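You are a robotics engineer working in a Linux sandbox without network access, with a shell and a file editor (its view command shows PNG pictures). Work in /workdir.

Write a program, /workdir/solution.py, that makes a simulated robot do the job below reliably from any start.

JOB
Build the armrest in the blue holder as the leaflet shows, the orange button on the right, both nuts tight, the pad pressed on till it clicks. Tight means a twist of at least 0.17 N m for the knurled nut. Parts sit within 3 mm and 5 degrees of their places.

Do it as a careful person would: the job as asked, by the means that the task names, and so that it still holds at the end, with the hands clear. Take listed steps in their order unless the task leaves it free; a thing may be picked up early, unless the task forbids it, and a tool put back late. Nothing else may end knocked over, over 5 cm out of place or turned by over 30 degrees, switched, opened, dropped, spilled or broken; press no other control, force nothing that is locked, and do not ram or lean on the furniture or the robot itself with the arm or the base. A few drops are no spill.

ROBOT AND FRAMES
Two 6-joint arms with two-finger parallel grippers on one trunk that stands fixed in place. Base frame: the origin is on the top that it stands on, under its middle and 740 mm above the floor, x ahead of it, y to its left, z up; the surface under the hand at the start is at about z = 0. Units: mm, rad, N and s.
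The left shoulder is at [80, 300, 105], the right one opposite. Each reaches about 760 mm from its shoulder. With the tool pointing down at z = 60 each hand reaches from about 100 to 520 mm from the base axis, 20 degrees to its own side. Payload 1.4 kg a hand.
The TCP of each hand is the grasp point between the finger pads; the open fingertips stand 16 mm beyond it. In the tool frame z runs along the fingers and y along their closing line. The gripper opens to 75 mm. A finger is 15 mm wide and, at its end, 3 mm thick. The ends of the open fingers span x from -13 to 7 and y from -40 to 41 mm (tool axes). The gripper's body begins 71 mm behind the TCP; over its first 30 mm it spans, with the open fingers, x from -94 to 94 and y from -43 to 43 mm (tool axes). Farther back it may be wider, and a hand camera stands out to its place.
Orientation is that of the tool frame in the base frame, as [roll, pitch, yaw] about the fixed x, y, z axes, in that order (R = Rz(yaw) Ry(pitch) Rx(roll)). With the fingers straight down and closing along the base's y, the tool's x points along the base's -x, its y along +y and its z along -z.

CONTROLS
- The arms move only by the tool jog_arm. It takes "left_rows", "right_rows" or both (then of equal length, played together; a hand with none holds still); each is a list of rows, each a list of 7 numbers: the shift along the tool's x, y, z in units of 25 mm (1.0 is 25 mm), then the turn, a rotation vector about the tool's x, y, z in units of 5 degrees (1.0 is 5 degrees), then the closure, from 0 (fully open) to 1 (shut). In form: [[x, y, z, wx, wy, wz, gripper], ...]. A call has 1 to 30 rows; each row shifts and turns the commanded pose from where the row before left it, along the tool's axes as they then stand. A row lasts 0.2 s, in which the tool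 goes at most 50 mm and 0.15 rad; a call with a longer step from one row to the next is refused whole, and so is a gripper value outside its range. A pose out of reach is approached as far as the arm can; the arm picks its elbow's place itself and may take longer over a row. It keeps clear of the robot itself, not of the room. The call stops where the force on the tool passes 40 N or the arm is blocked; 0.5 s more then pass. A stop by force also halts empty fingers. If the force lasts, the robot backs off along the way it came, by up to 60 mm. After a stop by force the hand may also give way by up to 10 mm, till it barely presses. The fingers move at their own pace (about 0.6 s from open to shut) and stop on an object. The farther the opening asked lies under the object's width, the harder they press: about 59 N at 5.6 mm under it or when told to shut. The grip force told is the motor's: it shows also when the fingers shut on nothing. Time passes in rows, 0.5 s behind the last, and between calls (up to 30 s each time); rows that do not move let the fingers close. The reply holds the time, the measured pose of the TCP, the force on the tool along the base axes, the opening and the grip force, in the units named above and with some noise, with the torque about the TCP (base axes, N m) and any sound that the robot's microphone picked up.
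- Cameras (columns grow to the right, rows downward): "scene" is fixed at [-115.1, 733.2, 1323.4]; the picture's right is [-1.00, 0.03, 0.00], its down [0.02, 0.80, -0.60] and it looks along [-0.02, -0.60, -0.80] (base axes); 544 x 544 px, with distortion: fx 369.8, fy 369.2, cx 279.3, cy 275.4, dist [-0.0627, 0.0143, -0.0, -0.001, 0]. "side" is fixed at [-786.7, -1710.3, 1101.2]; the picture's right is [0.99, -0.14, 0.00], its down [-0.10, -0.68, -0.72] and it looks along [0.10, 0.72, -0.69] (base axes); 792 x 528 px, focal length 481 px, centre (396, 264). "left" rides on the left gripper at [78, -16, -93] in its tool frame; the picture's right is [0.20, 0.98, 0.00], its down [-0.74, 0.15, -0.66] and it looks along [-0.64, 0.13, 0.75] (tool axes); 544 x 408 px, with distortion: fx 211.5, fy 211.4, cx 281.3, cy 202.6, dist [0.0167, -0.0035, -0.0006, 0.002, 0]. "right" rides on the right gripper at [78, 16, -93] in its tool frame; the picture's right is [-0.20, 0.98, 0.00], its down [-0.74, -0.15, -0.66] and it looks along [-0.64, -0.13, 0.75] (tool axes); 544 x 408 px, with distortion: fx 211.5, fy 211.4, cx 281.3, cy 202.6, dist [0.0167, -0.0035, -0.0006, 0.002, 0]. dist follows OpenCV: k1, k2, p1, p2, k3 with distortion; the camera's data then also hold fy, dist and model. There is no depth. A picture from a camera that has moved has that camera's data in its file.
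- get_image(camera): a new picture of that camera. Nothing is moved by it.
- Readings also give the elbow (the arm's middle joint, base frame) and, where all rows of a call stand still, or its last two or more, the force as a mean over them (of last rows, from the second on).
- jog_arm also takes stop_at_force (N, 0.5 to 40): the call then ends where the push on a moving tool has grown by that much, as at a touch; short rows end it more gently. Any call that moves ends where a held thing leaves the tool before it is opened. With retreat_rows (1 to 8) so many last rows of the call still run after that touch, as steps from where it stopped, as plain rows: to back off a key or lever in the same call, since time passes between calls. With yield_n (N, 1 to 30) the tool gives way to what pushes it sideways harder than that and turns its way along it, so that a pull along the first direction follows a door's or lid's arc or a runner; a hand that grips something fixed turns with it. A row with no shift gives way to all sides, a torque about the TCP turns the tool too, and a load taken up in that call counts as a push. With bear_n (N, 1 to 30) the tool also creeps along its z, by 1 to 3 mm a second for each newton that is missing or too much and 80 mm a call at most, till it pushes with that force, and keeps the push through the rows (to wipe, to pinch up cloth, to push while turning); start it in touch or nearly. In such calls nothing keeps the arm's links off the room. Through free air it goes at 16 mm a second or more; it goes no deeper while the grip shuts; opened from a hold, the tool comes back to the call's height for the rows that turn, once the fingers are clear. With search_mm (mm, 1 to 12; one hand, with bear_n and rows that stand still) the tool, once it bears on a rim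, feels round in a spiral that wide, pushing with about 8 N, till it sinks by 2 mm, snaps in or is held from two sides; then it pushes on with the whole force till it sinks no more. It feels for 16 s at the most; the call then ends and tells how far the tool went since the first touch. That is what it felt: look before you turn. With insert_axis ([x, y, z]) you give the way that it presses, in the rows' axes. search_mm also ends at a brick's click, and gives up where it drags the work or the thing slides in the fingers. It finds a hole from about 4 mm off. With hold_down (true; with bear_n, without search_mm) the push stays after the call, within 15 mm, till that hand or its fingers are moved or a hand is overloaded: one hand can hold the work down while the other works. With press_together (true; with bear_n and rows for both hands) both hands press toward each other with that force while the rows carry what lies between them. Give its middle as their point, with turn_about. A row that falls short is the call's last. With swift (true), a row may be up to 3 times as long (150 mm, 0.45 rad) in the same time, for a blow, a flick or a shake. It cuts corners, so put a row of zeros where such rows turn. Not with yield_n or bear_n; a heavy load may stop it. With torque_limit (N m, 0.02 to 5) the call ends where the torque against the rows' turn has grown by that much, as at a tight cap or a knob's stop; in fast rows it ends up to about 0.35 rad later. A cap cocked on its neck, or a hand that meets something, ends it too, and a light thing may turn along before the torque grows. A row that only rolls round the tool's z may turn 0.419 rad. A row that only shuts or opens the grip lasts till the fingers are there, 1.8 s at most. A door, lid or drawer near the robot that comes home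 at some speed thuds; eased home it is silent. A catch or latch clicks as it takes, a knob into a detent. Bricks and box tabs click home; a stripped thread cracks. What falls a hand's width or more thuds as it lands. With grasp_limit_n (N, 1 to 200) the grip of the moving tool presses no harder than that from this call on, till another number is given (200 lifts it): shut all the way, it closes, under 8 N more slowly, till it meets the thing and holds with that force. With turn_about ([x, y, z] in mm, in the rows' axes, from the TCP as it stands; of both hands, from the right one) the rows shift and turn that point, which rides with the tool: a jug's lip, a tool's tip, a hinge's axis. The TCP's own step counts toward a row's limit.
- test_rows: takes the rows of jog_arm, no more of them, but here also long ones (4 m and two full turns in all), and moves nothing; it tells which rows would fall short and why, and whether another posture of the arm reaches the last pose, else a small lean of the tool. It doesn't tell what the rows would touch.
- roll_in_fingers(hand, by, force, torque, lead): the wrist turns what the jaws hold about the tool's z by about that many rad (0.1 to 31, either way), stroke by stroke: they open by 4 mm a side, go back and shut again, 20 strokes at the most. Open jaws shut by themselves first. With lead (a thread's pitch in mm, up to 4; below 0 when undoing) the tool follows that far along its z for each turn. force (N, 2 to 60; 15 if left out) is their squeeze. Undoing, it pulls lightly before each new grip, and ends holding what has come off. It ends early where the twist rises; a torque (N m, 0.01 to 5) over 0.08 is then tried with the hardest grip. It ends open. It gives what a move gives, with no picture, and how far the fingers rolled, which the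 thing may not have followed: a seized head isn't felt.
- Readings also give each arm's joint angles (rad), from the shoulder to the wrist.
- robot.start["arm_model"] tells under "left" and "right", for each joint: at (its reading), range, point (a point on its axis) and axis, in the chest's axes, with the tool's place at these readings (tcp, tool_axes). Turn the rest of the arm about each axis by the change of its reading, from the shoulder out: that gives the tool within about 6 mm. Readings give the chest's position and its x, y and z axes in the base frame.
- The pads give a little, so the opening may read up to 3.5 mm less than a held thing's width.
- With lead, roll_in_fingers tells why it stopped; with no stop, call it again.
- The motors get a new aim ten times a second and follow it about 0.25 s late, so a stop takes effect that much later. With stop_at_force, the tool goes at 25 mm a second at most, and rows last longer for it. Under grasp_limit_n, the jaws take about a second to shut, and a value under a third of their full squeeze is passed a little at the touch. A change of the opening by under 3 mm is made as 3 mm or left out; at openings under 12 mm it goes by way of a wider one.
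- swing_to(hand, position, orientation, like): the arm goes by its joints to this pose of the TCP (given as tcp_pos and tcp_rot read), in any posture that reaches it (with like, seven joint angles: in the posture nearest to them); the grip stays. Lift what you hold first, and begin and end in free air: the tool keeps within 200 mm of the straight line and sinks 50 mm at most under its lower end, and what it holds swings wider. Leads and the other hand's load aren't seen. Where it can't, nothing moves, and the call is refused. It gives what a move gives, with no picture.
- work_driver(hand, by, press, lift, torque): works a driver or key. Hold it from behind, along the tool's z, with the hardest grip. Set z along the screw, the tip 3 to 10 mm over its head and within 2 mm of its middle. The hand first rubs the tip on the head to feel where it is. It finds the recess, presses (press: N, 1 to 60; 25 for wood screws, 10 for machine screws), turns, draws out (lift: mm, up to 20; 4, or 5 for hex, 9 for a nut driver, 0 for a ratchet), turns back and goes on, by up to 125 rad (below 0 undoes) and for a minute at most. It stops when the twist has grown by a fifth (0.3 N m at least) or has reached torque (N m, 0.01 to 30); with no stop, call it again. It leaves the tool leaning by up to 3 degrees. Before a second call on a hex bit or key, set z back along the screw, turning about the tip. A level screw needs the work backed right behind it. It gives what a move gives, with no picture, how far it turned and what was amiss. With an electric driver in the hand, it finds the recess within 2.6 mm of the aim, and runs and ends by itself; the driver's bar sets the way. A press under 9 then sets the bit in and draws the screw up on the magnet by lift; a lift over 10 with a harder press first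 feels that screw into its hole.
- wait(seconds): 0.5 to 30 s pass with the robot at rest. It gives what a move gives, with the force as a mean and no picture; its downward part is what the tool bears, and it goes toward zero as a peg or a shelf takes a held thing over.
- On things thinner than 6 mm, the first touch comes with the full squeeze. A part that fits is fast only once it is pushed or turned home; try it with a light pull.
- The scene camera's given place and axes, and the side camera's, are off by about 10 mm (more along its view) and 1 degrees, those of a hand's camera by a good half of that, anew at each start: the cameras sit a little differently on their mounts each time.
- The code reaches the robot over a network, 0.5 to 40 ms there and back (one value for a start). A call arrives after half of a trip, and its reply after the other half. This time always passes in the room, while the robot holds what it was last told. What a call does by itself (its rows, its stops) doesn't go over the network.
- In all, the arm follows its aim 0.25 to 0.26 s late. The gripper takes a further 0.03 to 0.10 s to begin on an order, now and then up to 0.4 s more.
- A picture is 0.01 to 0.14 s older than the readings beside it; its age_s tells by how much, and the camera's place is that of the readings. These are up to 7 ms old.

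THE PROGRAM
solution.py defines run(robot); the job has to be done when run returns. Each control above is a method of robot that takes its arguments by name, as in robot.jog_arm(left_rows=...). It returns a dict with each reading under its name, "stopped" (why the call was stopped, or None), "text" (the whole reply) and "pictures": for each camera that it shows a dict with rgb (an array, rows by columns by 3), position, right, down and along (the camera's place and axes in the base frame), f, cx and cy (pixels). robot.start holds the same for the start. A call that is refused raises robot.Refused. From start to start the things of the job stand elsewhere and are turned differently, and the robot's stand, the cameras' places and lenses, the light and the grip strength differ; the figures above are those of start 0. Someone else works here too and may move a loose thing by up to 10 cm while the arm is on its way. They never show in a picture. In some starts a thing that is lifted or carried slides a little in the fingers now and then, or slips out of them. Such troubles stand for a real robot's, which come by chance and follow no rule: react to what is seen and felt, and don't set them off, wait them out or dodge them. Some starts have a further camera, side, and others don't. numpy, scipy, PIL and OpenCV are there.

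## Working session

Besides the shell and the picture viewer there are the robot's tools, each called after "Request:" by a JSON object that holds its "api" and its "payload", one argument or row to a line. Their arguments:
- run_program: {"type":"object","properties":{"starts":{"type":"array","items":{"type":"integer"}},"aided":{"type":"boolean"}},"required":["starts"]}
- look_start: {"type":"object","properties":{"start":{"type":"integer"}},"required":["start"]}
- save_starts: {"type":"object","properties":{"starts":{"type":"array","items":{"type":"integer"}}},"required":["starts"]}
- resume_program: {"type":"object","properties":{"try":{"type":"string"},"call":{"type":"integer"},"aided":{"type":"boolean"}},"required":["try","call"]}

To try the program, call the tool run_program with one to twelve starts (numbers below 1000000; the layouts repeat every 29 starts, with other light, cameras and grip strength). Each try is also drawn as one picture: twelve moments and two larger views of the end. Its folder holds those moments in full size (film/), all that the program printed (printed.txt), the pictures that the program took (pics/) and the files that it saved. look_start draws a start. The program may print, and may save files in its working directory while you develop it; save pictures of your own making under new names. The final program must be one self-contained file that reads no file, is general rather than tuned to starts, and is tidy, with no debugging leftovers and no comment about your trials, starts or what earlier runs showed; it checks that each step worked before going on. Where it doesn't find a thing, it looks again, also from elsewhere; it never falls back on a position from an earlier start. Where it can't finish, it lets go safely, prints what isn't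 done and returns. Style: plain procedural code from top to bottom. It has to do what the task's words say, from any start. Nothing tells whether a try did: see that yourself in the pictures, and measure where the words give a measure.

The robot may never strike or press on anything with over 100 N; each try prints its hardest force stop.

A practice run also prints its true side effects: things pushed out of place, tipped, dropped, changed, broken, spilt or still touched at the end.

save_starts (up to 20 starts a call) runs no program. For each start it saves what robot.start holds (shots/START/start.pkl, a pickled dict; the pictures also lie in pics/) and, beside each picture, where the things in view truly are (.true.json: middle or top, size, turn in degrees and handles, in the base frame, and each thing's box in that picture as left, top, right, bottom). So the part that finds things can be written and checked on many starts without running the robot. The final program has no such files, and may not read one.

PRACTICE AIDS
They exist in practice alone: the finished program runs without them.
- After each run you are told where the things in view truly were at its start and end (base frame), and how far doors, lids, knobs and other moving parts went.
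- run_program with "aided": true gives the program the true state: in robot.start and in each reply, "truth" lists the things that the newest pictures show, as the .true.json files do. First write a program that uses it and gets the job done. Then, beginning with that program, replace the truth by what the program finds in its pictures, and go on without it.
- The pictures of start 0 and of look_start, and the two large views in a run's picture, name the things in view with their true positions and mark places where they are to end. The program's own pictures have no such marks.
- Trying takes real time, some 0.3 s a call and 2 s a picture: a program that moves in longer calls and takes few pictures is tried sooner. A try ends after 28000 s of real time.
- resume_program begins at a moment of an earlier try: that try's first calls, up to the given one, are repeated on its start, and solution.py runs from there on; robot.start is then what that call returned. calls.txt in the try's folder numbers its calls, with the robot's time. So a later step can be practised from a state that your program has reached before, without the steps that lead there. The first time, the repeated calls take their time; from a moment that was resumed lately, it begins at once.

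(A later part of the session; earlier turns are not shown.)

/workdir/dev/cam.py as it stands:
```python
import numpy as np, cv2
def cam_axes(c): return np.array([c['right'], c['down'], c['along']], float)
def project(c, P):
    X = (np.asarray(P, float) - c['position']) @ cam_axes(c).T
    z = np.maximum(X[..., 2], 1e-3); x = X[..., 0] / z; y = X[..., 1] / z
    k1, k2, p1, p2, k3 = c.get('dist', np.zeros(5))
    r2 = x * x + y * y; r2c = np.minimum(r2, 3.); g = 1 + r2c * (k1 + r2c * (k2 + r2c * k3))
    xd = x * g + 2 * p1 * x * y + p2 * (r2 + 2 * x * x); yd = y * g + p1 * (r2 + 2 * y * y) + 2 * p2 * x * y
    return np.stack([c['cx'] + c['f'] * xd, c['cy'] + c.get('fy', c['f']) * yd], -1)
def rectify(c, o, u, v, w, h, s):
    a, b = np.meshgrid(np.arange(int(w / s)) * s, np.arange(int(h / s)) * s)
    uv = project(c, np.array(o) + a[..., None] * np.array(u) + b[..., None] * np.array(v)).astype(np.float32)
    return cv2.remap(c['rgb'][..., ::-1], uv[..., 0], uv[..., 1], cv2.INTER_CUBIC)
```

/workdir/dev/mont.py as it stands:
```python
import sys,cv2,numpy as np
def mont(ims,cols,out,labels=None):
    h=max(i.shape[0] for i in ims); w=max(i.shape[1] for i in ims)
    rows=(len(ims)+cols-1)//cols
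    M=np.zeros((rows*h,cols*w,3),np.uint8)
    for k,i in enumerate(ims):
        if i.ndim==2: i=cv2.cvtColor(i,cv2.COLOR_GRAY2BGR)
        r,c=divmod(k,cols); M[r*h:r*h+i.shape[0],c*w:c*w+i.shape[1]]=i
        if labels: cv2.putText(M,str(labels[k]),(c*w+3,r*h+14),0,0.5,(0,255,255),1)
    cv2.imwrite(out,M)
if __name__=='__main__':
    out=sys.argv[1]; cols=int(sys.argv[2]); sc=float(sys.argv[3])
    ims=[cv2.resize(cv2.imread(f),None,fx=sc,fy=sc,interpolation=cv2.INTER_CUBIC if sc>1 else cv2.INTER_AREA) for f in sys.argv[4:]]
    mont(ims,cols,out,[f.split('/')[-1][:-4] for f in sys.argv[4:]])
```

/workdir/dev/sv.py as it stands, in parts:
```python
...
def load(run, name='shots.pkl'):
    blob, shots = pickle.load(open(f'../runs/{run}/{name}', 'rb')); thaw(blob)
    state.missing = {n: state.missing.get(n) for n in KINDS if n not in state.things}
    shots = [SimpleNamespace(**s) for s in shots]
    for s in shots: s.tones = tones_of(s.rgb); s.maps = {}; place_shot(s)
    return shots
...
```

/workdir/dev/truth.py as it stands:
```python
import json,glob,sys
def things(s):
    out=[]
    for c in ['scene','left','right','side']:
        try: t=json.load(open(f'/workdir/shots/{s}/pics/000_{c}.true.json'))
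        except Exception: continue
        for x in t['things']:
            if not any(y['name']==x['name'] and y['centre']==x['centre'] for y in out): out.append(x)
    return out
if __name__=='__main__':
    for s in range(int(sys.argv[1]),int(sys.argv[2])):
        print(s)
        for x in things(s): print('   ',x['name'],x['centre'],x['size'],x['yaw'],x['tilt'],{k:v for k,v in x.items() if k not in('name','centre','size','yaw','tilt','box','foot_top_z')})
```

```bash
cd /workdir/dev; python - <<'E'
import pickle,numpy as np
d=pickle.load(open('../shots/0/start.pkl','rb'))
m=d['arm_model']['left']; print(m.keys() if isinstance(m,dict) else type(m))
for j in (m['joints'] if 'joints' in m else m): print(j)
from truth import things
E
grep -h "SHORT" ../runs/*/printed.txt | sed 's/.*row [0-9]*: //' | cut -c1-70 | sed 's/[0-9.]* mm.*//' | sort | uniq -c; cat lay.py | head -30
```

```text
dict_keys(['at', 'range', 'point', 'axis', 'slides', 'tcp', 'tool_axes'])
at
range
point
axis
slides
tcp
tool_axes
      1 the arm would meet the robot's body; short by 
import pickle,numpy as np
from cam import *
from truth import things
from mont import mont
ims=[]
for s in range(29):
    d=pickle.load(open(f'../shots/{s}/start.pkl','rb'))
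    sc=2.2
    im=rectify(d['pictures']['scene'],[750,650,8],[0,-1,0],[-1,0,0],1300,850,sc)
    px=lambda p:(int((650-p[1])/sc),int((750-p[0])/sc))
    T=things(s)+[t for t in things(s+29) if s+29<40 and not any(t['centre']==u['centre'] for u in things(s))]
    for t in T:
        a=np.radians(t['yaw']);R=np.array([[np.cos(a),-np.sin(a)],[np.sin(a),np.cos(a)]])
        sz=np.array(t['size'][:2])/2
        if t['name']=='arm column' and t['tilt']>45: sz[1]=67
        P=np.array([px(np.array(t['centre'][:2])+R@(sz*k)) for k in ([1,1],[1,-1],[-1,-1],[-1,1])])
        col={'arm bracket':(255,255,255),'guide sleeve':(0,255,255),'arm column':(255,0,255),'height button':(0,128,255),'button spring':(0,255,0),'knurled nut':(0,0,255)}.get(t['name'],(255,200,100))
        cv2.polylines(im,[P],True,col,1)
        if t['tilt']: cv2.putText(im,str(t['tilt']),px(t['centre']),0,.4,col,1)
    for y in (300,-300): cv2.circle(im,px((60,y)),4,(0,255,0),-1)
    ims.append(im)
mont(ims[:15],3,'../view/a.png',list(range(15)))
mont(ims[15:],3,'../view/b.png',list(range(15,29)))
for n in ('arm bracket','guide sleeve','arm column','height button','button spring','head cover','knurled nut','arm pad'):
    print(n,[(s,*map(int,t['centre']),t['tilt']) for s in range(40) for t in things(s) if t['name']==n and (t['tilt'] or t['foot_top_z'][0]>0.5 or n=='button spring')])
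```

```bash
cd /workdir; ls src dev runs | head -100; wc -l src/*.py; cat src/a_geo.py src/b_shapes.py src/c_parts.py
```

```text
dev:
b.py
base0.py
build.py
calls.py
cam.py
carve.pkl
carve.py
carve2.py
diag.py
dims.pkl
dims.py
ed.py
feas.py
fit_006_start0.pkl
fit_006_start29.pkl
fitdims.py
fitfinger.py
fitk.py
k0.py
kin.py
lay.py
lib.py
mon.sh
mont.py
replay.py
sfm.py
sfm_006_start0.pkl
sfm_006_start29.pkl
show.py
showclose.py
sol.py
sol2.py
spy.py
sv.py
t.py
t2.py
t3.py
t4.py
truth.py
x_close.py
x_fine.py
x_job.py
x_nut.py
x_nut2.py
x_nut3.py
x_pad.py
x_phys.py
x_survey.py
zoom.py

runs:
003_start0
004_start0
005_start0
006_start0
006_start29
007_start0
008_start0
009_start0
010_start0
011_start0
012_start0
013_start0
014_start0
015_start0
016_start0
017_start0
018_start0
019_start0
020_start0
021_start0
022_start0
023_start0
024_start0
025_start0
026_start0
027_start0
028_start0
028_start13
028_start17
028_start24
028_start26
028_start4
029_start59
029_start60
029_start61
029_start63
029_start64
029_start65
029_start66
029_start67
029_start68
029_start69
029_start70
029_start72
030_start116
030_start120
030_start129

  167 src/a_geo.py
   85 src/b_shapes.py
   65 src/c_parts.py
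  289 src/d_arm.py
  336 src/e_see.py
  209 src/f_find.py
  108 src/g_plan.py
   55 src/h_steer.py
  159 src/h_z_look.py
  241 src/i_handle.py
   74 src/j_nuts.py
  156 src/k_job.py
 1944 total
"""Builds the armrest in the blue holder, step by step as the leaflet shows.

The hand cameras calibrate the arms and find the parts by matching edge models.
Every part is then picked up, measured in the fingers and guided onto its seat.
Units are mm, rad, N and s; poses are 4 x 4 matrices in the base frame.
"""
import itertools
from types import SimpleNamespace

import cv2
import numpy as np
from scipy.sparse.csgraph import dijkstra
from scipy.spatial import ConvexHull
from scipy.spatial.transform import Rotation

DEG = np.pi / 180
UP = np.array([0., 0., 1.])
HANDS = ("left", "right")
OTHER = {"left": "right", "right": "left"}

state = SimpleNamespace(robot=None, reading=None, arms={}, things={}, missing={}, fitted=[], stopovers={}, clicks=0,
                        rng=np.random.default_rng(0))


class Trouble(Exception):
    """A step did not go as planned."""


# ---------------------------------------------------------------- geometry

def turn(axis, angle):
    """Rotation matrices about the x (0), y (1) or z (2) axis."""
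    angle = np.asarray(angle, float)
    i, j = (axis + 1) % 3, (axis + 2) % 3
    R = np.zeros(angle.shape + (3, 3))
    R[..., axis, axis] = 1
    R[..., i, i] = R[..., j, j] = np.cos(angle)
    R[..., j, i] = np.sin(angle)
    R[..., i, j] = -R[..., j, i]
    return R


def frame(p=(0, 0, 0), R=np.eye(3)):
    p = np.asarray(p, float)
    T = np.zeros(np.broadcast_shapes(p.shape[:-1], R.shape[:-2]) + (4, 4))
    T[..., :3, :3], T[..., :3, 3], T[..., 3, 3] = R, p, 1
    return T


def inverse(T):
    R = np.swapaxes(T[..., :3, :3], -1, -2)
    return frame(-(R @ T[..., :3, 3:])[..., 0], R)


def carry(T, points):
    return np.asarray(points, float) @ np.swapaxes(T[..., :3, :3], -1, -2) + (
        T[..., None, :3, 3] if T.ndim > 2 else T[:3, 3])


def shifted(T, by):
    return frame(T[..., :3, 3] + by, T[..., :3, :3])


def nudged(T, d):
    """T shifted by d[:3] and turned by d[3:] about its own origin, both along the base axes."""
    return frame(T[:3, 3] + d[:3], Rotation.from_rotvec(d[3:]).as_matrix() @ T[:3, :3])


def gap(A, B):
    """The nudge that takes pose A to pose B."""
    return np.r_[B[:3, 3] - A[:3, 3], Rotation.from_matrix(B[:3, :3] @ A[:3, :3].T).as_rotvec()]


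def unit(v):
    return v / np.maximum(np.linalg.norm(v, axis=-1, keepdims=True), 1e-9)


def norm(v):
    return np.linalg.norm(v, axis=-1)


def heading(T):
    return np.arctan2(T[1, 0], T[0, 0])


def pointing(yaw, lean, roll=0.):
    """Tool axes: fingers down, leaned towards the direction yaw, then rolled about themselves."""
    return turn(2, yaw) @ turn(1, np.pi - np.asarray(lean)) @ turn(2, roll)


# ---------------------------------------------------------------- arm kinematics

MIRROR = {"left": -1, "right": 1}
FOOT = {"left": np.array([60., 300., 105.]), "right": np.array([60., -300., 105.])}
UPPER_ARM, FOREARM, WRIST, TOOL = 264., np.array([-60., 0., 245.]), 74., np.array([44., 0., 166.35])
LOWEST = np.array([-2.4, -1.3, .35, -1.5, .3, -2.0])
HIGHEST = np.array([2.4, 2.0, 2.85, 1.5, 2.84, 2.0])
LINK_MASS = (0., 1.47, .98, .47, .4, .7)

# What the readings leave out: joint offsets, sag under load, gear slack, and the seats of the camera and the arm.
OFFSET, SAG, SLACK, MOUNT, SEAT = (slice(i, i + 6) for i in range(0, 30, 6))
USUAL_ERRORS = np.r_[np.zeros(6), 0, .0009, .0005, .0085, .017, 0, -.0025, -.0008, -.0004, -.001, -.0014, -.0012, np.zeros(12)]
ERROR_SPREAD = np.r_[np.full(6, .04), 1e-5, .001, .002, .004, .005, 1e-5, np.full(6, .0006),
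                     7, 5, 7, .007, .007, .007, 8, 5, 5, .015, .015, 1e-5]


def foot_of(hand, as_read):
    """Where the arm is mounted, as the robot's readings take it or as the cameras have found it."""
    return frame(FOOT[hand]) if as_read else nudged(frame(FOOT[hand]), state.arms[hand].errors[SEAT])


def linkage(hand, q, as_read=False):
    """A point on each joint's axis, the axes and the tool pose, for one or many sets of joint angles."""
    s, q, foot = MIRROR[hand], np.asarray(q, float), foot_of(hand, as_read)
    R = foot[:3, :3] @ turn(2, s * q[..., 0])
    swing_axis, pitch_axis, shoulder = s * R[..., 2], R[..., 1], foot[:3, 3] + 20 * R[..., 0]
    R = R @ turn(1, q[..., 1])
    elbow = shoulder + UPPER_ARM * R[..., 2]
    R = R @ turn(1, q[..., 2])
    wrist = elbow + R @ FOREARM
    R = R @ turn(1, q[..., 3])
    centre, swivel_axis = wrist + WRIST * R[..., 2], s * R[..., 0]
    R = R @ turn(0, s * (q[..., 4] - np.pi / 2)) @ turn(2, s * q[..., 5])
    points = np.stack([foot[:3, 3] + 0 * shoulder, shoulder, elbow, wrist, centre, centre], -2)
    axes = np.stack([swing_axis, pitch_axis, pitch_axis, pitch_axis, swivel_axis, s * R[..., 2]], -2)
    return points, axes, frame(centre + R @ TOOL, R)


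def solve_joints(hand, T, as_read=False):
    """Joint angles for one or many tool poses; NaN where the arm is too short."""
    T = inverse(foot_of(hand, as_read)) @ T
    s, R = MIRROR[hand], T[..., :3, :3]
    w = T[..., :3, 3] - R @ TOOL
    swing = np.arctan2(w[..., 1], w[..., 0])
    M = turn(2, -swing) @ R
    pitch = (np.arctan2(M[..., 0, 2], M[..., 2, 2]) + 1) % (2 * np.pi) - 1
    r, z = norm(w[..., :2]) - 20 - WRIST * np.sin(pitch), w[..., 2] - WRIST * np.cos(pitch)
    length = norm(FOREARM)
    cosine = (r * r + z * z - UPPER_ARM ** 2 - length ** 2) / (2 * UPPER_ARM * length)
    bend = np.arccos(np.where(abs(cosine) <= 1, cosine, np.nan))
    shoulder = np.arctan2(r, z) - np.arctan2(length * np.sin(bend), UPPER_ARM + length * np.cos(bend))
    elbow = bend - np.arctan2(FOREARM[0], FOREARM[2])
    return np.stack([s * swing, shoulder, elbow, pitch - shoulder - elbow,
                     np.pi / 2 - s * np.arcsin(np.clip(M[..., 1, 2], -1, 1)),
                     s * np.arctan2(M[..., 1, 0], M[..., 1, 1])], -1)


def jacobian(hand, q, point):
    """How a point on the tool shifts and turns with each joint (6 x 6)."""
    points, axes, _ = linkage(hand, q)
    return np.c_[np.cross(axes, point - points), axes].T


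def load_torque(hand, q, burden):
    """The torque (N m) on each joint from a burden: a mass (kg) times its place [x, y, z, 1] in the tool frame."""
    points, axes, T = linkage(hand, q)
    return (np.cross((T @ burden)[..., None, :3] - burden[3] * points, -9.81e-3 * UP) * axes).sum(-1)


def own_weight(hand, q, burden):
    """The torque (N m) that the weight of the arm and of its burden puts on each joint."""
    points, axes, T = linkage(hand, q)
    middles = (points + np.roll(points, -1, -2)) / 2
    middles[..., 5, :] = points[..., 5, :] + 80 * T[..., :3, 2]
    mass = np.array(LINK_MASS)[:, None]
    beyond = np.flip(np.cumsum(np.flip(mass * middles, -2), -2), -2) - np.cumsum(mass[::-1], 0)[::-1] * points
    return (np.cross(beyond, -9.81e-3 * UP) * axes).sum(-1) + load_torque(hand, q, burden)


# ---------------------------------------------------------------- shapes

def block(x, y, z):
    """Corners of a box; a single number stands for a width that is centred on zero."""
    spans = [(-s / 2, s / 2) if np.isscalar(s) else s for s in (x, y, z)]
    return np.array(list(itertools.product(*spans)), float)


def circle(x, y, z, diameter, sides=20):
    a = np.arange(sides) * 2 * np.pi / sides
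    return np.c_[x + diameter / 2 * np.cos(a), y + diameter / 2 * np.sin(a), z + 0 * a]


def peg(x, y, *levels):
    """Corners of an upright round piece, given as (height, diameter) levels."""
    return np.vstack([circle(x, y, z, diameter) for z, diameter in levels])


def oblong(x, y, z):
    return block(x, y, (z, z))[[0, 4, 6, 2]]


def rounded(x, y, z, radius):
    """Corners of a box from height zero to z whose edges are all rounded."""
    a, b = (angles.ravel() for angles in np.meshgrid(*[np.arange(4) * np.pi / 6] * 2))
    bulge = np.unique(np.c_[np.cos(a) * np.cos(b), np.cos(a) * np.sin(b), np.sin(a)].round(6), axis=0)
    return np.vstack([corner + np.sign(corner) * (bulge - 1) * radius for corner in block(x, y, z)]) + UP * z / 2


def tube(x, y, z, radius):
    """Corners of a box from height zero to z whose upright edges are rounded."""
    corners = rounded(x, y, z, radius)
    return np.c_[corners[:, :2], np.where(corners[:, 2] > z / 2, z, 0)][abs(abs(corners[:, 2] - z / 2) - z / 2 + radius) < .01]


def bevelled(x, y, z, bevel):
    """Corners of a box whose top edges are cut off."""
    return np.vstack([block(x, y, (z[0], z[1] - bevel)), oblong(np.add(x, (bevel, -bevel)), np.add(y, (bevel, -bevel)), z[1])])


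def facets(corners):
    """The planes of a convex piece and its edges, each with the normals of the faces on both sides."""
    hull = ConvexHull(corners)
    edges = []
    for i, (triangle, neighbours) in enumerate(zip(hull.simplices, hull.neighbors)):
        for k, j in enumerate(neighbours):
            if i < j and hull.equations[i, :3] @ hull.equations[j, :3] < .999:
                edges.append((*corners[np.delete(triangle, k)], hull.equations[i, :3], hull.equations[j, :3]))
    return np.unique(hull.equations.round(4), axis=0), edges


def depth(pieces, points):
    """How far the points lie outside the nearest convex piece (below zero: inside)."""
    return np.min([(points @ planes[:, :3].T + planes[:, 3]).max(-1) for planes in pieces], 0)


def shape(*pieces, rims=(), spacing=5., edges_above=-np.inf, tilts=(), leans=(), centre=None, coiled=False, shiny=False, deck=0., **traits):
    """A solid of convex pieces, with points along its edges and along the rims of its holes."""
    solids, edges = zip(*map(facets, pieces))
    edges = sum(edges, [])
    for rim, side in rims:
        edges += [(a, b, side, side) for a, b in zip(rim, np.roll(rim, 1, 0))]
    rows = []
    for a, b, n1, n2 in edges:
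        count = max(1, round(norm(b - a) / spacing))
        rows += [(a + (b - a) * (i + .5) / count, unit(b - a), n1, n2, np.full(3, norm(b - a) / count))
                 for i in range(count)]
    at, along, n1, n2, length = np.array(rows).transpose(1, 0, 2)
    on_rim = (n1 == n2).all(1)
    angles = (np.arange(8)[:, None, None] + .5) * np.pi / 4
    buried = (depth(solids, at + .4 * (np.cos(angles) * n1 + np.sin(angles) * np.cross(along, n1))) < 0).sum(0)
    sharp = on_rim | ((n1 * n2).sum(1) < .82)
    keep = (on_rim | np.where(sharp, (buried != 4) & (buried < 8), buried <= 4)) & (at[:, 2] > edges_above)
    corners = np.vstack(pieces)
    middle = (corners.min(0) + corners.max(0)) / 2
    outline = np.vstack([corners, at[keep]])
    outline = outline[np.unique((outline / 12).round(), axis=0, return_index=True)[1]]
    rests = [turn(axis, angle * DEG) for axis, angle in [(0, 0), *tilts, *leans]]
    rests = [frame(-np.r_[(R @ middle)[:2], (corners @ R[2]).min()], R) for R in rests]
    return SimpleNamespace(pieces=solids, rests=rests[:1 + len(tilts)], leans=rests[1 + len(tilts):], centre=middle if centre is None else np.array(centre, float),
                            corners=corners, middle=middle, reach=norm(corners - middle).max(), outline=outline,
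                           at=at[keep], along=along[keep], n1=n1[keep], n2=n2[keep], sharp=sharp[keep] & (not coiled), coiled=coiled, shiny=shiny, deck=deck,
                           length=length[keep, 0], on_rim=on_rim[keep], **traits)


# ---------------------------------------------------------------- the things on the table

def site(point, axis, width, bite, dislike=0.):
    """A place to grip: the fingers close along that axis, and the point lies bite mm beyond the TCP."""
    return SimpleNamespace(point=np.array(point, float), axis=axis, width=width, bite=bite, dislike=dislike)


STUD_X, BUTTON_X, HEAD_TOP, STUD_TOP = 75., 47., 101., 135.
ROUND = 24
SHAPES = {
    "holder": shape(block((-26.5, 134), 95, (0, 11.7)), bevelled((-20, -4), (-41, 41), (11.7, 42), 2),
                    *[bevelled((-4, 30), y, (11.7, 42), 2) for y in ((25.7, 41), (-41, -25.7))],
                    *[peg(x, 0, (11.7, 7.8), (23.3, 7.8), (26, 4.4)) for x in (60, 100)],
                    *[block((43, 66.5), y, (0, 7.8)) for y in ((47.5, 70), (-70, -47.5))], spins=1, deck=11.7),
    "bracket": shape(block((3, 120), 50, (0, 6)), block(6, 50, (0, 48)),
                     np.vstack([block(6, 40, (48, 163)), oblong(2.5, 36.5, 165)]),
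                     rims=[(circle(x, 0, 6, 9.5), UP) for x in (60, 100)], spins=1, mass=.55, shiny=True, centre=(28, 0, 44), tilts=[(0, 90), (0, -90), (1, -90)],
                     sites=[site((0, 0, z), 0, 6, 2) for z in (75, 110, 145)]),
    "sleeve": shape(rounded(54, 24, 40, 2), spacing=4, spins=2, mass=.04, tilts=[(0, 90), (1, 90)],
                    rims=[(oblong(40.7, 6.6, z), side * UP) for z, side in ((40, 1), (0, -1))],
                    sites=[site((x, 0, 22), 1, 24, 5, abs(x) / 50) for x in (-10, 0, 10)] + [site((0, 0, 22), 0, 54, 8, .3)]),
    "column": shape(tube(56, 26, 95, 3), block(176, 40, (95, HEAD_TOP)),
                    *[peg(x, 0, (HEAD_TOP, 13.8), (121, 13.8)) for x in (STUD_X, -STUD_X)],
                    *[peg(x, 0, (121, 5.5), (133.7, 5.5), (STUD_TOP, 4)) for x in (STUD_X, -STUD_X)],
                    rims=[(circle(BUTTON_X, 0, z, 21.3), side * UP) for z, side in ((HEAD_TOP, 1), (95, -1))],
                    spins=1, mass=.15, centre=(0, 0, 65), tilts=[(0, 85.7), (0, -85.7)],
                    sites=[site((0, 0, 98), 1, 40, 3, .3)] + [site((0, 0, z), axis, width, bite, abs(z - 65) / 40)
                           for z in (45, 65) for axis, width, bite in ((1, 26, 4), (0, 56, 7))]),
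    "button": shape(peg(0, 0, (0, 14), (2.8, 20), (22, 20)), peg(0, 0, (22, 28), (30, 28)),
                    peg(0, 0, (30, 6), (35.3, 6), (37.2, 3.8)), spacing=3, spins=ROUND, mass=.015,
                    tilts=[(0, 78.5), (0, 162)],
                    sites=[site((0, 0, 27), 1, 28, 11)]),
    "spring": shape(peg(0, 0, (0, 10.8), (11.5, 10.8)), spacing=1.5, spins=ROUND, mass=.002, coiled=True, tilts=[(0, 90)],
                    sites=[site((0, 0, 8.5), 1, 10.8, 12.5)]),
    "cover": shape(block(183, 47, (0, 26)), rims=[(circle(x, 0, 26, 7.6), UP) for x in (STUD_X, -STUD_X)],
                   spins=2, mass=.06, tilts=[(0, 90)], sites=[site((0, 0, 15), 1, 47, 6)]),
    "nut": shape(peg(0, 0, (0, 21.8), (11, 21.8)), spacing=3, spins=ROUND, mass=.02, tilts=[(0, 90)], leans=[(0, 36)],
                 rims=[(circle(0, 0, z, 6.5), side * UP) for z, side in ((11, 1), (0, -1))],
                 sites=[site((0, 0, 7.5), 1, 21.8, 11.5)]),
    "pad": shape(rounded(215, 58, 31, 4.7), spins=2, mass=.1, tilts=[(0, 90)], sites=[site((0, 0, 17), 1, 58, 6)]),
    "stand": shape(block(120, 70, (0, 11.7)), block(38.5, 5, (11.7, 31)), spins=2, deck=11.7),
    "board": shape(block(210, 50, (0, 8)), spins=2, deck=8.),
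    "leaflet": shape(np.vstack([block((-96, 96), 420, (0, 4)), oblong((57, 61), 420, 258)]), spacing=10, spins=1),
    "wall": shape(block((0, 50), 3000, (0, 900)), spacing=500),
}
KINDS = {name: name.split()[-1] for name in ("leaflet", "holder", "pad", "column", "cover", "button", "sleeve", "board", "stand",
                                             "bracket", "first nut", "second nut", "spring")}

# Brightness, redness and yellowness against the table's, as logarithms, and how much each of them varies.
COLOURS = {
    "table": ((-.05, 0, 0), (.2, .017, .03)),
    "holder": ((-.52, -.29, -.44), (.35, .06, .08)),
    "bracket": ((.16, -.095, -.175), (.45, .028, .048)),
    "sleeve": ((.1, -.072, -.108), (.4, .027, .045)),
    "column": ((-.97, -.085, -.175), (.3, .045, .075)),
    "button": ((-.35, .32, .47), (.45, .09, .17)),
    "spring": ((0, -.08, -.15), (.35, .03, .055)),
    "cover": ((-.05, -.124, -.245), (.28, .02, .035)),
    "nut": ((-.42, .1, .56), (.4, .05, .18)),
    "pad": ((-.84, -.11, -.22), (.28, .03, .045)),
    "stand": ((-.05, .052, .14), (.24, .02, .042)),
    "board": ((.1, .035, .106), (.2, .018, .042)),
}
```

```bash
cd /workdir; cat src/d_arm.py src/g_plan.py
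```

```text
# ---------------------------------------------------------------- the robot's own body

FULL_OPENING = 75.
FINGER_LEVELS = ((15.6, (-6.7, 5), (0, 2.9)), (-11.6, (-30.4, 5.4), (.9, 7.4)), (-38, (-54.6, 5.5), (2.6, 18.3)),
                 (-54, (-92, 6), (3, 26)))
FINGER = [np.vstack([oblong(x, y, z) for z, x, y in pair]) for pair in zip(FINGER_LEVELS, FINGER_LEVELS[1:])]
FINGERS = {side: shape(*[piece * (1, side, 1) for piece in FINGER], spacing=3, edges_above=-34) for side in (1, -1)}
FINGER_BALLS = np.array([(x, thick / 2, z, thick / 2) for z, back, thick in (
    (14.2, -8, 3), (9, -12.5, 4), (2, -18.5, 5.2), (-7, -26.5, 6.8), (-18, -36, 10), (-30, -47, 15), (-43, -68, 21))
    for x in np.linspace(back + thick / 2, 5.4 - thick / 2, 3 + (z < 0))])
BODY_BALLS = np.array([(x, y, -72, 18) for x in (-80, -57, -33, -10) for y in (-32, -11, 11, 32)]
                      + [(-44, 0, z, 38) for z in (-110, -140, -170)]
                      + [(x, 0, -122 + x / 6, 14) for x in (0, 22, 44, 66)], float)
LINK_RADII = (52., 46., 42.)
SURE_RADIUS = 385.
PARKED = np.array([-.9, -.4, 1.3, 1.2, 1.57, 0.])
FIXTURES = [np.array([[*FOOT[hand][:2], z, 62] for z in (0, 50, 100)]) for hand in HANDS] + [
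    np.array([[0, 0, z, 60 if z == 0 else 32] for z in range(0, 900, 40)], float)]
FOOT_PLATES = [SimpleNamespace(shape=shape(block(84, 210, (0, 22))), pose=frame(FOOT[hand] * (1, 1, 0)), hand=None) for hand in HANDS]


def hand_balls(hand, opening):
    """Spheres (x, y, z, radius in tool axes) that stand for the gripper and its camera."""
    finger = FINGER_BALLS + (0, opening / 2, 0, 0)
    return np.vstack([finger, finger * (1, -1, 1, 1), BODY_BALLS, (86, 18 * MIRROR[hand], -104, 22)])


def arm_balls(hand, q, opening):
    """Centres and radii of the spheres that stand for a whole arm, for one or many sets of joint angles."""
    points, _, T = linkage(hand, q)
    balls, share = hand_balls(hand, opening), np.linspace(0, 1, 7)[1:, None]
    links = [points[..., None, i, :] * (1 - part) + points[..., None, i + 1, :] * part
             for i, part in ((1, share), (2, share), (3, share[2::3]))]
    return (np.concatenate([carry(T, balls[:, :3])] + links, -2),
            np.r_[balls[:, 3], np.repeat(LINK_RADII, (6, 6, 2))])


def room_to(things, centres, radii, table=0.):
    """The distance of each sphere from the nearest of the things and from a table at that height."""
    room = centres[..., 2] - radii - table
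    radii = np.broadcast_to(radii, room.shape)
    for thing in things:
        local = carry(inverse(thing.pose), centres)
        near = norm(local - thing.shape.middle) < thing.shape.reach + radii + 40
        if near.any():
            room[near] = np.minimum(room[near], depth(thing.shape.pieces, local[near]) - radii[near])
    return room


def room_between(centres, radii, balls):
    """The least distance between each set of spheres and some fixed spheres."""
    squares = (centres ** 2).sum(-1)[..., None] - 2 * centres @ balls[:, :3].T + (balls[:, :3] ** 2).sum(-1)
    return (np.sqrt(np.maximum(squares, 0)) - balls[:, 3] - radii[:, None]).min((-1, -2))


def standing(*but):
    """The things that have been found and that no hand holds."""
    return [thing for thing in state.things.values() if thing.hand is None and not any(thing is b for b in but)]


def robot_room(hand, centres, radii, other_q=None):
    """The distance of an arm's spheres from the mast, the arms' feet and the other arm."""
    other = state.arms[OTHER[hand]]
    balls = np.column_stack(arm_balls(other.hand, other.q if other_q is None else other_q, other.opening))
    return np.min([room_between(centres, radii, FIXTURES[2]),
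                   room_between(centres, radii + 25, FIXTURES[HANDS.index(other.hand)]),
                   room_between(centres[..., :-14, :], radii[:-14], FIXTURES[HANDS.index(hand)]),
                   room_between(centres[..., 1::3, :], radii[1::3] + 25, balls[1::3])], 0)


def room_to_unseen(hand, centres, radii):
    """The distance of an arm's spheres from wherever the things that have not been found might stand."""
    height = max([SHAPES[KINDS[name]].corners[:, 2].max() for name in state.missing if name != "leaflet"], default=0)
    room = (centres[..., 2] - radii - height)[..., radii < LINK_RADII[0]].min(-1)
    if "leaflet" in state.missing:
        room = np.minimum(room, SURE_RADIUS - (norm((centres - FOOT[hand])[..., :2]) + radii).max(-1))
    return room


def travel_room(hand, q):
    """The free room round the arm, and round what it holds, at each set of joint angles."""
    arm = state.arms[hand]
    centres, radii = arm_balls(hand, q, arm.opening)
    others = standing()
    room = np.min([room_to(others, centres, radii).min(-1), robot_room(hand, centres, radii),
                   room_to_unseen(hand, centres, radii)], 0)
    if arm.load:
        outline = carry(linkage(hand, q)[2] @ arm.load.pose, arm.load.shape.outline)
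        other = state.arms[OTHER[hand]]
        balls = np.vstack(FIXTURES + [np.column_stack(arm_balls(other.hand, other.q, other.opening))[1::2]])
        room = np.min([room, room_to(others, outline, 0.).min(-1),
                       room_between(outline, np.full(outline.shape[-2], 5.), balls)], 0)
    return room


# ---------------------------------------------------------------- calibration model

GEAR_PLAY = np.array([.0028, .001, .0012, .0012, .0016, .0012])


def true_angles(hand, motors, way, burden):
    """Where the links are when the motors read so and last went that way."""
    errors = state.arms[hand].errors
    return motors + errors[OFFSET] + errors[SAG] * own_weight(hand, motors, burden) + errors[SLACK] * way


def motor_angles(hand, q, way=0.):
    motors = q - state.arms[hand].errors[OFFSET]
    return motors + q - true_angles(hand, motors, way, state.arms[hand].burden)


def joint_margin(hand, q):
    """How far the motors stay from their limits (below zero: out of reach)."""
    motors = q - state.arms[hand].errors[OFFSET]
    return np.nan_to_num(np.minimum(motors - LOWEST, HIGHEST - motors).min(-1), nan=-1)


def note(reading):
    """Takes over a reply's readings."""
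    state.reading = reading
    for hand, arm in state.arms.items():
        read = frame(reading[hand + "_tcp_pos"], Rotation.from_euler("xyz", reading[hand + "_tcp_rot"]).as_matrix())
        motors = solve_joints(hand, read, as_read=True)
        arm.way = np.clip(arm.way + (motors - arm.motors) / GEAR_PLAY, -1, 1)
        arm.motors, arm.read, arm.opening = motors, read, reading[hand + "_width"]
        arm.q = true_angles(hand, motors, arm.way, arm.burden)
        arm.pose = linkage(hand, arm.q)[2]
    return reading


def connect(robot):
    state.robot, state.things, state.missing, state.fitted = robot, {}, dict.fromkeys(KINDS), []
    for hand in HANDS:
        state.arms[hand] = SimpleNamespace(hand=hand, errors=USUAL_ERRORS.copy(), motors=np.zeros(6), way=np.zeros(6),
                                           closure=0., load=None, grip=0., burden=np.zeros(4), stance=None,
                                           lag=USUAL_LAG.copy(), lag_doubt=np.diag(LAG_SPREAD ** 2))
    note(robot.start)
    for arm in state.arms.values():
        arm.command, arm.way = arm.read, np.zeros(6)
        picture = robot.start["pictures"][arm.hand]
        arm.mount, arm.size = inverse(arm.read) @ camera_place(picture), picture["rgb"].shape
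        arm.lens = np.array([[picture["f"], 0, picture["cx"]], [0, picture.get("fy", picture["f"]), picture["cy"]], [0, 0, 1]])
        arm.dist = np.array(picture.get("dist", np.zeros(5)), float)


# ---------------------------------------------------------------- moving

# A soft joint rests away from its command by its friction, a bias and its give under the hand's weight and the load.
STIFFNESS = np.array([80., 80., 80., 10., 10., 10.])
LANDING_SPREAD = np.array([.0025, .004, .004, .0025, .0022, .0025])
USUAL_LAG = np.r_[.008, .012, .016, .016, .014, .012, np.zeros(6), .17, 1]
LAG_SPREAD = np.r_[np.full(6, .004), np.full(6, .004), .08, .4]
HAND_WEIGHT = np.array([0., 0., -40., 1.])


def lag_terms(hand, motors, ways):
    """What each of the arm's lag figures adds to the command, for the motors to get there going those ways."""
    sags = [-load_torque(hand, motors, burden) / STIFFNESS for burden in (HAND_WEIGHT, state.arms[hand].burden)]
    return np.concatenate([np.eye(6) * ways[..., None], np.eye(6) + 0 * ways[..., None], np.stack(sags, -1)], -1)


def learn_lag(hand, command, ways, moved):
    """Updates the lag figures from where the joints that were to move have come to rest."""
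    arm, used = state.arms[hand], ways != 0
    terms = lag_terms(hand, arm.motors, ways)[used]
    seen = (command - arm.motors + .003 * ways * (moved * ways < .001))[used]
    fading = .04 * (np.arange(len(arm.lag)) < 12)
    lag = arm.lag + fading * (USUAL_LAG - arm.lag)
    doubt = arm.lag_doubt + np.diag(fading * LAG_SPREAD ** 2)
    spread = terms @ doubt @ terms.T + np.diag((1.3 * LANDING_SPREAD[used]) ** 2)
    gain, most = doubt @ terms.T @ np.linalg.inv(spread), 2.5 * np.sqrt(np.diag(spread))
    arm.lag, arm.lag_doubt = lag + gain @ (seen - terms @ lag).clip(-most, most), doubt - gain @ terms @ doubt


def spaced(hand, start, waypoints, pace):
    """Motor angles, one set for each row, along straight lines in joint space through the waypoints."""
    path = []
    for last, goal in zip([start, *waypoints], waypoints):
        poses = linkage(hand, np.linspace(last, goal, 9), as_read=True)[2]
        steps = np.array([gap(a, b) for a, b in zip(poses, poses[1:])])
        count = int(8 * max(norm(steps[:, :3]).max() / 48, norm(steps[:, 3:]).max() / .145) / pace) + 1
        path += list(np.linspace(last, goal, count + 1)[1:])


def rows_for(hand, commands):
    """Rows that lead the commanded pose through the motor angles."""
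    arm, rows = state.arms[hand], []
    path = spaced(hand, solve_joints(hand, arm.command, as_read=True), commands, 1.)
    for T in linkage(hand, path, as_read=True)[2]:
        step = inverse(arm.command) @ T
        shift, spin = step[:3, 3].round(1), Rotation.from_matrix(step[:3, :3]).as_rotvec().round(4)
        arm.command = arm.command @ frame(shift, Rotation.from_rotvec(spin).as_matrix())
        rows.append([*shift / 25, *spin / (5 * DEG), arm.closure])
    return rows


def command_anew(hand):
    """Sets the commanded pose afresh, to hold the arm where it is, after rows that were not carried out."""
    arm = state.arms[hand]
    motors = (arm.motors + lag_terms(hand, arm.motors, np.zeros(6)) @ arm.lag).clip(LOWEST, HIGHEST)
    for T in (linkage(hand, motors, as_read=True)[2], arm.read):
        arm.command = T
        try:
            return note(state.robot.swing_to(hand=hand, position=list(T[:3, 3]), like=list(np.insert(motors, 2, 0)),
                                             orientation=list(Rotation.from_matrix(T[:3, :3]).as_euler("xyz"))))
        except state.robot.Refused:
            continue
    return None


def play(hand, rows, **options):
    """Sends the rows; returns why they were cut short, if they were."""
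    for first in range(0, len(rows), 30):
        reply = note(state.robot.jog_arm(**{hand + "_rows": rows[first:first + 30]}, **options))
        state.clicks += "snap" in reply["text"].partition("heard:")[2]
        if reply["stopped"] or "out of reach" in reply["text"]:
            command_anew(hand)
            return reply["stopped"] or "out of reach"
    return None


def still(hand, count):
    return [[0.] * 6 + [state.arms[hand].closure]] * count


def drive(hand, path, free=True, push=0., **options):
    """Leads the motors along a path, each command ahead by the joint's lag; in free air that lag is learnt."""
    arm = state.arms[hand]
    trail = np.vstack([arm.motors, path])
    ways = np.sign(np.diff(trail, axis=0).round(4))
    pushing = load_torque(hand, path, np.array([4., 0, 15, 1])) / 9.81 / STIFFNESS * np.reshape(push, (-1, 1))
    commands = (path + pushing + lag_terms(hand, path, ways) @ arm.lag).clip(LOWEST - .03, HIGHEST + .03)
    stopped = play(hand, rows_for(hand, commands) + still(hand, 1), **options)
    if free and not stopped:
        learn_lag(hand, commands[-1], ways[-1] * (ways[-1] == ways[-2:][0]), (arm.motors - trail[-3:][0]))
    return stopped


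def leg_is_free(hand, a, b, wanted):
    """Whether the straight line in joint space keeps the wanted room, or at least what its ends have."""
    count = int(abs(b - a).max() / .03) + 3
    room = travel_room(hand, np.linspace(a, b, count))
    away = np.linspace(0, abs(b - a).max(), count) * 40
    return (room >= np.minimum(wanted, np.minimum(room[0] - 1 + away, room[-1] - 1 + away[::-1]))).all()


def route(hand, goal, wanted=22.):
    """Waypoints in joint space from the arm's place to the goal, clear of everything that is known."""
    start = state.arms[hand].q
    if leg_is_free(hand, start, goal, wanted):
        return [goal]
    ends = linkage(hand, np.array([start, goal]))[2]
    raised = [solve_joints(hand, shifted(T, UP * rise)) for T in ends for rise in (40, 90, 160)]
    tilted = [q - (0, back, 0, up, 0, 0) for q in (start, goal) for back, up in ((.15, 0), (.35, .1), (.6, .2))]
    spread = state.rng.normal(size=(160, 6)) * (.4, .35, .35, .35, .35, .5) - (0, .35, .1, .1, 0, 0)
    between = start + (goal - start) * state.rng.random((160, 1)) + spread * np.linspace(.3, 1.5, 160)[:, None]
    nodes = np.vstack([raised, tilted, between])
    nodes = nodes[joint_margin(hand, nodes) > .02]
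    nodes = np.vstack([start, goal, nodes[travel_room(hand, nodes) > wanted][:70]])
    lengths = norm((nodes[:, None] - nodes) * (1.5, 1.5, 1.2, .8, .8, .5)) + .1
    checked = set()
    for _ in range(250):
        costs, before = dijkstra(lengths, indices=0, return_predecessors=True)
        if not np.isfinite(costs[1]):
            break
        path = [1]
        while path[0]:
            path.insert(0, before[path[0]])
        for i, j in zip(path, path[1:]):
            if (i, j) not in checked and not leg_is_free(hand, nodes[i], nodes[j], wanted):
                lengths[i, j] = lengths[j, i] = np.inf
                break
            checked.add((i, j))
        else:
            return list(nodes[path[1:]])
    if wanted > 10:
        return route(hand, goal, wanted / 2)
    raise Trouble(f"no free way for the {hand} arm")


def travel(hand, q):
    """Moves the arm through free air to these joint angles."""
    arm = state.arms[hand]
    waypoints = [motor_angles(hand, waypoint) for waypoint in route(hand, q)]
    if drive(hand, spaced(hand, arm.motors, waypoints, .55 if arm.load else .85)):
        raise Trouble(f"the {hand} arm was stopped on its way")


# ---------------------------------------------------------------- choosing grips

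BACK_OFF = 42.


def opening_for(width):
    return min(width + 18, FULL_OPENING)


def backed(T, by=BACK_OFF):
    """The tool drawn back along its fingers."""
    return shifted(T, -by * T[..., :3, 2])


def spun(shape, pose):
    """All poses in which the shape looks the same, along a new last batch axis."""
    return pose[..., None, :, :] @ frame(R=turn(2, np.arange(shape.spins) * 2 * np.pi / shape.spins))


def ease(room, radii):
    """The room round spheres as a share of what they should have: little for a fingertip, more for the bulk."""
    return (room / np.minimum(1 + .6 * radii, 12)).min(-1)


def grips(shape):
    """The ways to grip a shape: a hand, a site and the tool poses, in the shape's frame, that stay clear of it."""
    angles, found = np.arange(60) * np.pi / 30, []
    for hand, place in itertools.product(HANDS, shape.sites):
        R = np.concatenate([turn(2, (place.axis - 1) * np.pi / 2 + flip) @ turn(1, angles)
                            for flip in (0, np.pi)[:1 + (shape.spins == 1)]])
        holds, balls = frame(place.point - R @ (-1, 0, place.bite), R), hand_balls(hand, opening_for(place.width))
        centres = carry(np.array([holds, backed(holds, BACK_OFF / 2), backed(holds)]), balls[:, :3])
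        clear = ease(depth(shape.pieces, centres) - balls[:, 3], balls[:, 3]).min(0)
        found.append(SimpleNamespace(hand=hand, width=place.width, holds=holds[clear > .5],
                                     dislike=place.dislike + 1 / clear[clear > .5].clip(None, 1)))
    return found


def along_path(tools, path):
    """The tool poses drawn back and raised by each pair of distances on the path, along a new first axis."""
    return np.array([shifted(backed(tools, back), UP * rise) for back, rise in path])


def awkwardness(hand, tools, path, opening, things):
    """A cost for the path at each tool pose; infinite if it is out of reach or not clear."""
    flat = tools.reshape(-1, 4, 4)
    cost, able = np.full(len(flat), np.inf), np.flatnonzero(joint_margin(hand, solve_joints(hand, flat)) > 0)
    for batch in np.array_split(able, len(able) // 300 + 1):
        q = solve_joints(hand, along_path(flat[batch], path))
        margin = joint_margin(hand, q).min(0)
        batch, q, margin = batch[margin > .06], q[:, margin > .06], margin[margin > .06]
        centres, radii = arm_balls(hand, q, opening)
        room = ease(room_to(things, centres, radii), radii).min(0)
        clear = room > .45
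        room = np.minimum(room[clear], robot_room(hand, centres[:, clear], radii, PARKED).min(0) / 20)
        cost[batch[clear]] = np.where(room > .45, 1 / room.clip(.1, 1.5) + .15 / margin[clear].clip(None, .35), np.inf)
    return cost.reshape(tools.shape[:-2])


def hold_costs(thing, choices, poses, rise):
    """The cost of each hold for the thing at these poses and their likes, if it comes from or goes up by rise."""
    path = ((0, 0), (BACK_OFF / 2, 0), (BACK_OFF, 0), (0, rise / 2), (0, rise))
    return np.concatenate([awkwardness(grip.hand, spun(thing.shape, poses)[..., None, :, :] @ grip.holds, path,
                                       opening_for(grip.width), standing(thing)) for grip in choices], -1)


def free_spots(thing, count):
    """Random resting poses for the thing on free parts of the table."""
    rests = np.array(thing.shape.rests)
    like_now = (rests[:, 2, :3] @ thing.pose[2, :3]).argmax()
    kinds = state.rng.choice([0, 0, like_now], 12 * count)
    places = state.rng.uniform((150, -450, 0), (500, 450, 0), (12 * count, 3))
    poses = frame(places, turn(2, state.rng.uniform(0, 2 * np.pi, 12 * count))) @ rests[kinds]
    outlines = carry(poses, thing.shape.outline)
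    room = np.minimum(room_to(standing(thing) + FOOT_PLATES, outlines, 0., -np.inf),
                      room_to([state.things["holder"]], outlines, 14., -np.inf))
    return poses[room.min(-1) > 25][:count]


def plan_move(thing, goal, rise, aside=False):
    """The first move of the easiest way to the goal, which may lead over places where the thing is gripped anew."""
    choices = grips(thing.shape)
    holds = [(grip, hold) for grip in choices for hold in grip.holds]
    dislike = np.concatenate([grip.dislike for grip in choices])
    taking = hold_costs(thing, choices, thing.pose, 40)
    poses, costs = [thing.pose, goal], [taking.min(0), hold_costs(thing, choices, goal, rise).min(0)]
    if not np.isfinite(np.min(costs, 1)).all():
        raise Trouble(f"no hand can take the {thing.name} to its seat")
    for count, enough in ((0, 8), (60, 12), (100, 20), (200, 30), (300, np.inf)):
        spots = list(free_spots(thing, count // (8 if thing.shape.spins == ROUND else 1)))
        spots += state.stopovers.pop(thing.name, []) if count else []
        for first in range(0, len(spots), 20):
            costs += list(hold_costs(thing, choices, np.array(spots[first:first + 20]), 40).min(1))
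        poses, table = poses + spots, np.array(costs)
        moves = np.array([(row + table + dislike).min(1) for row in table])
        moves[1, 0] += np.inf if aside else 0
        lengths, onward = dijkstra(moves, indices=1, return_predecessors=True)
        if lengths[0] < enough:
            break
    else:
        raise Trouble(f"no grip on the {thing.name} leads to its seat")
    best = (table[0] + table[onward[0]] + dislike).argmin()
    state.stopovers[thing.name] = [poses[onward[onward[0]]]] if onward[onward[0]] > 1 else []
    grip, hold = holds[best]
    return SimpleNamespace(hand=grip.hand, width=grip.width, hold=spun(thing.shape, np.eye(4))[taking[:, best].argmin()] @ hold,
                           goal=poses[onward[0]] if onward[0] > 1 else None, cost=lengths[0])
```

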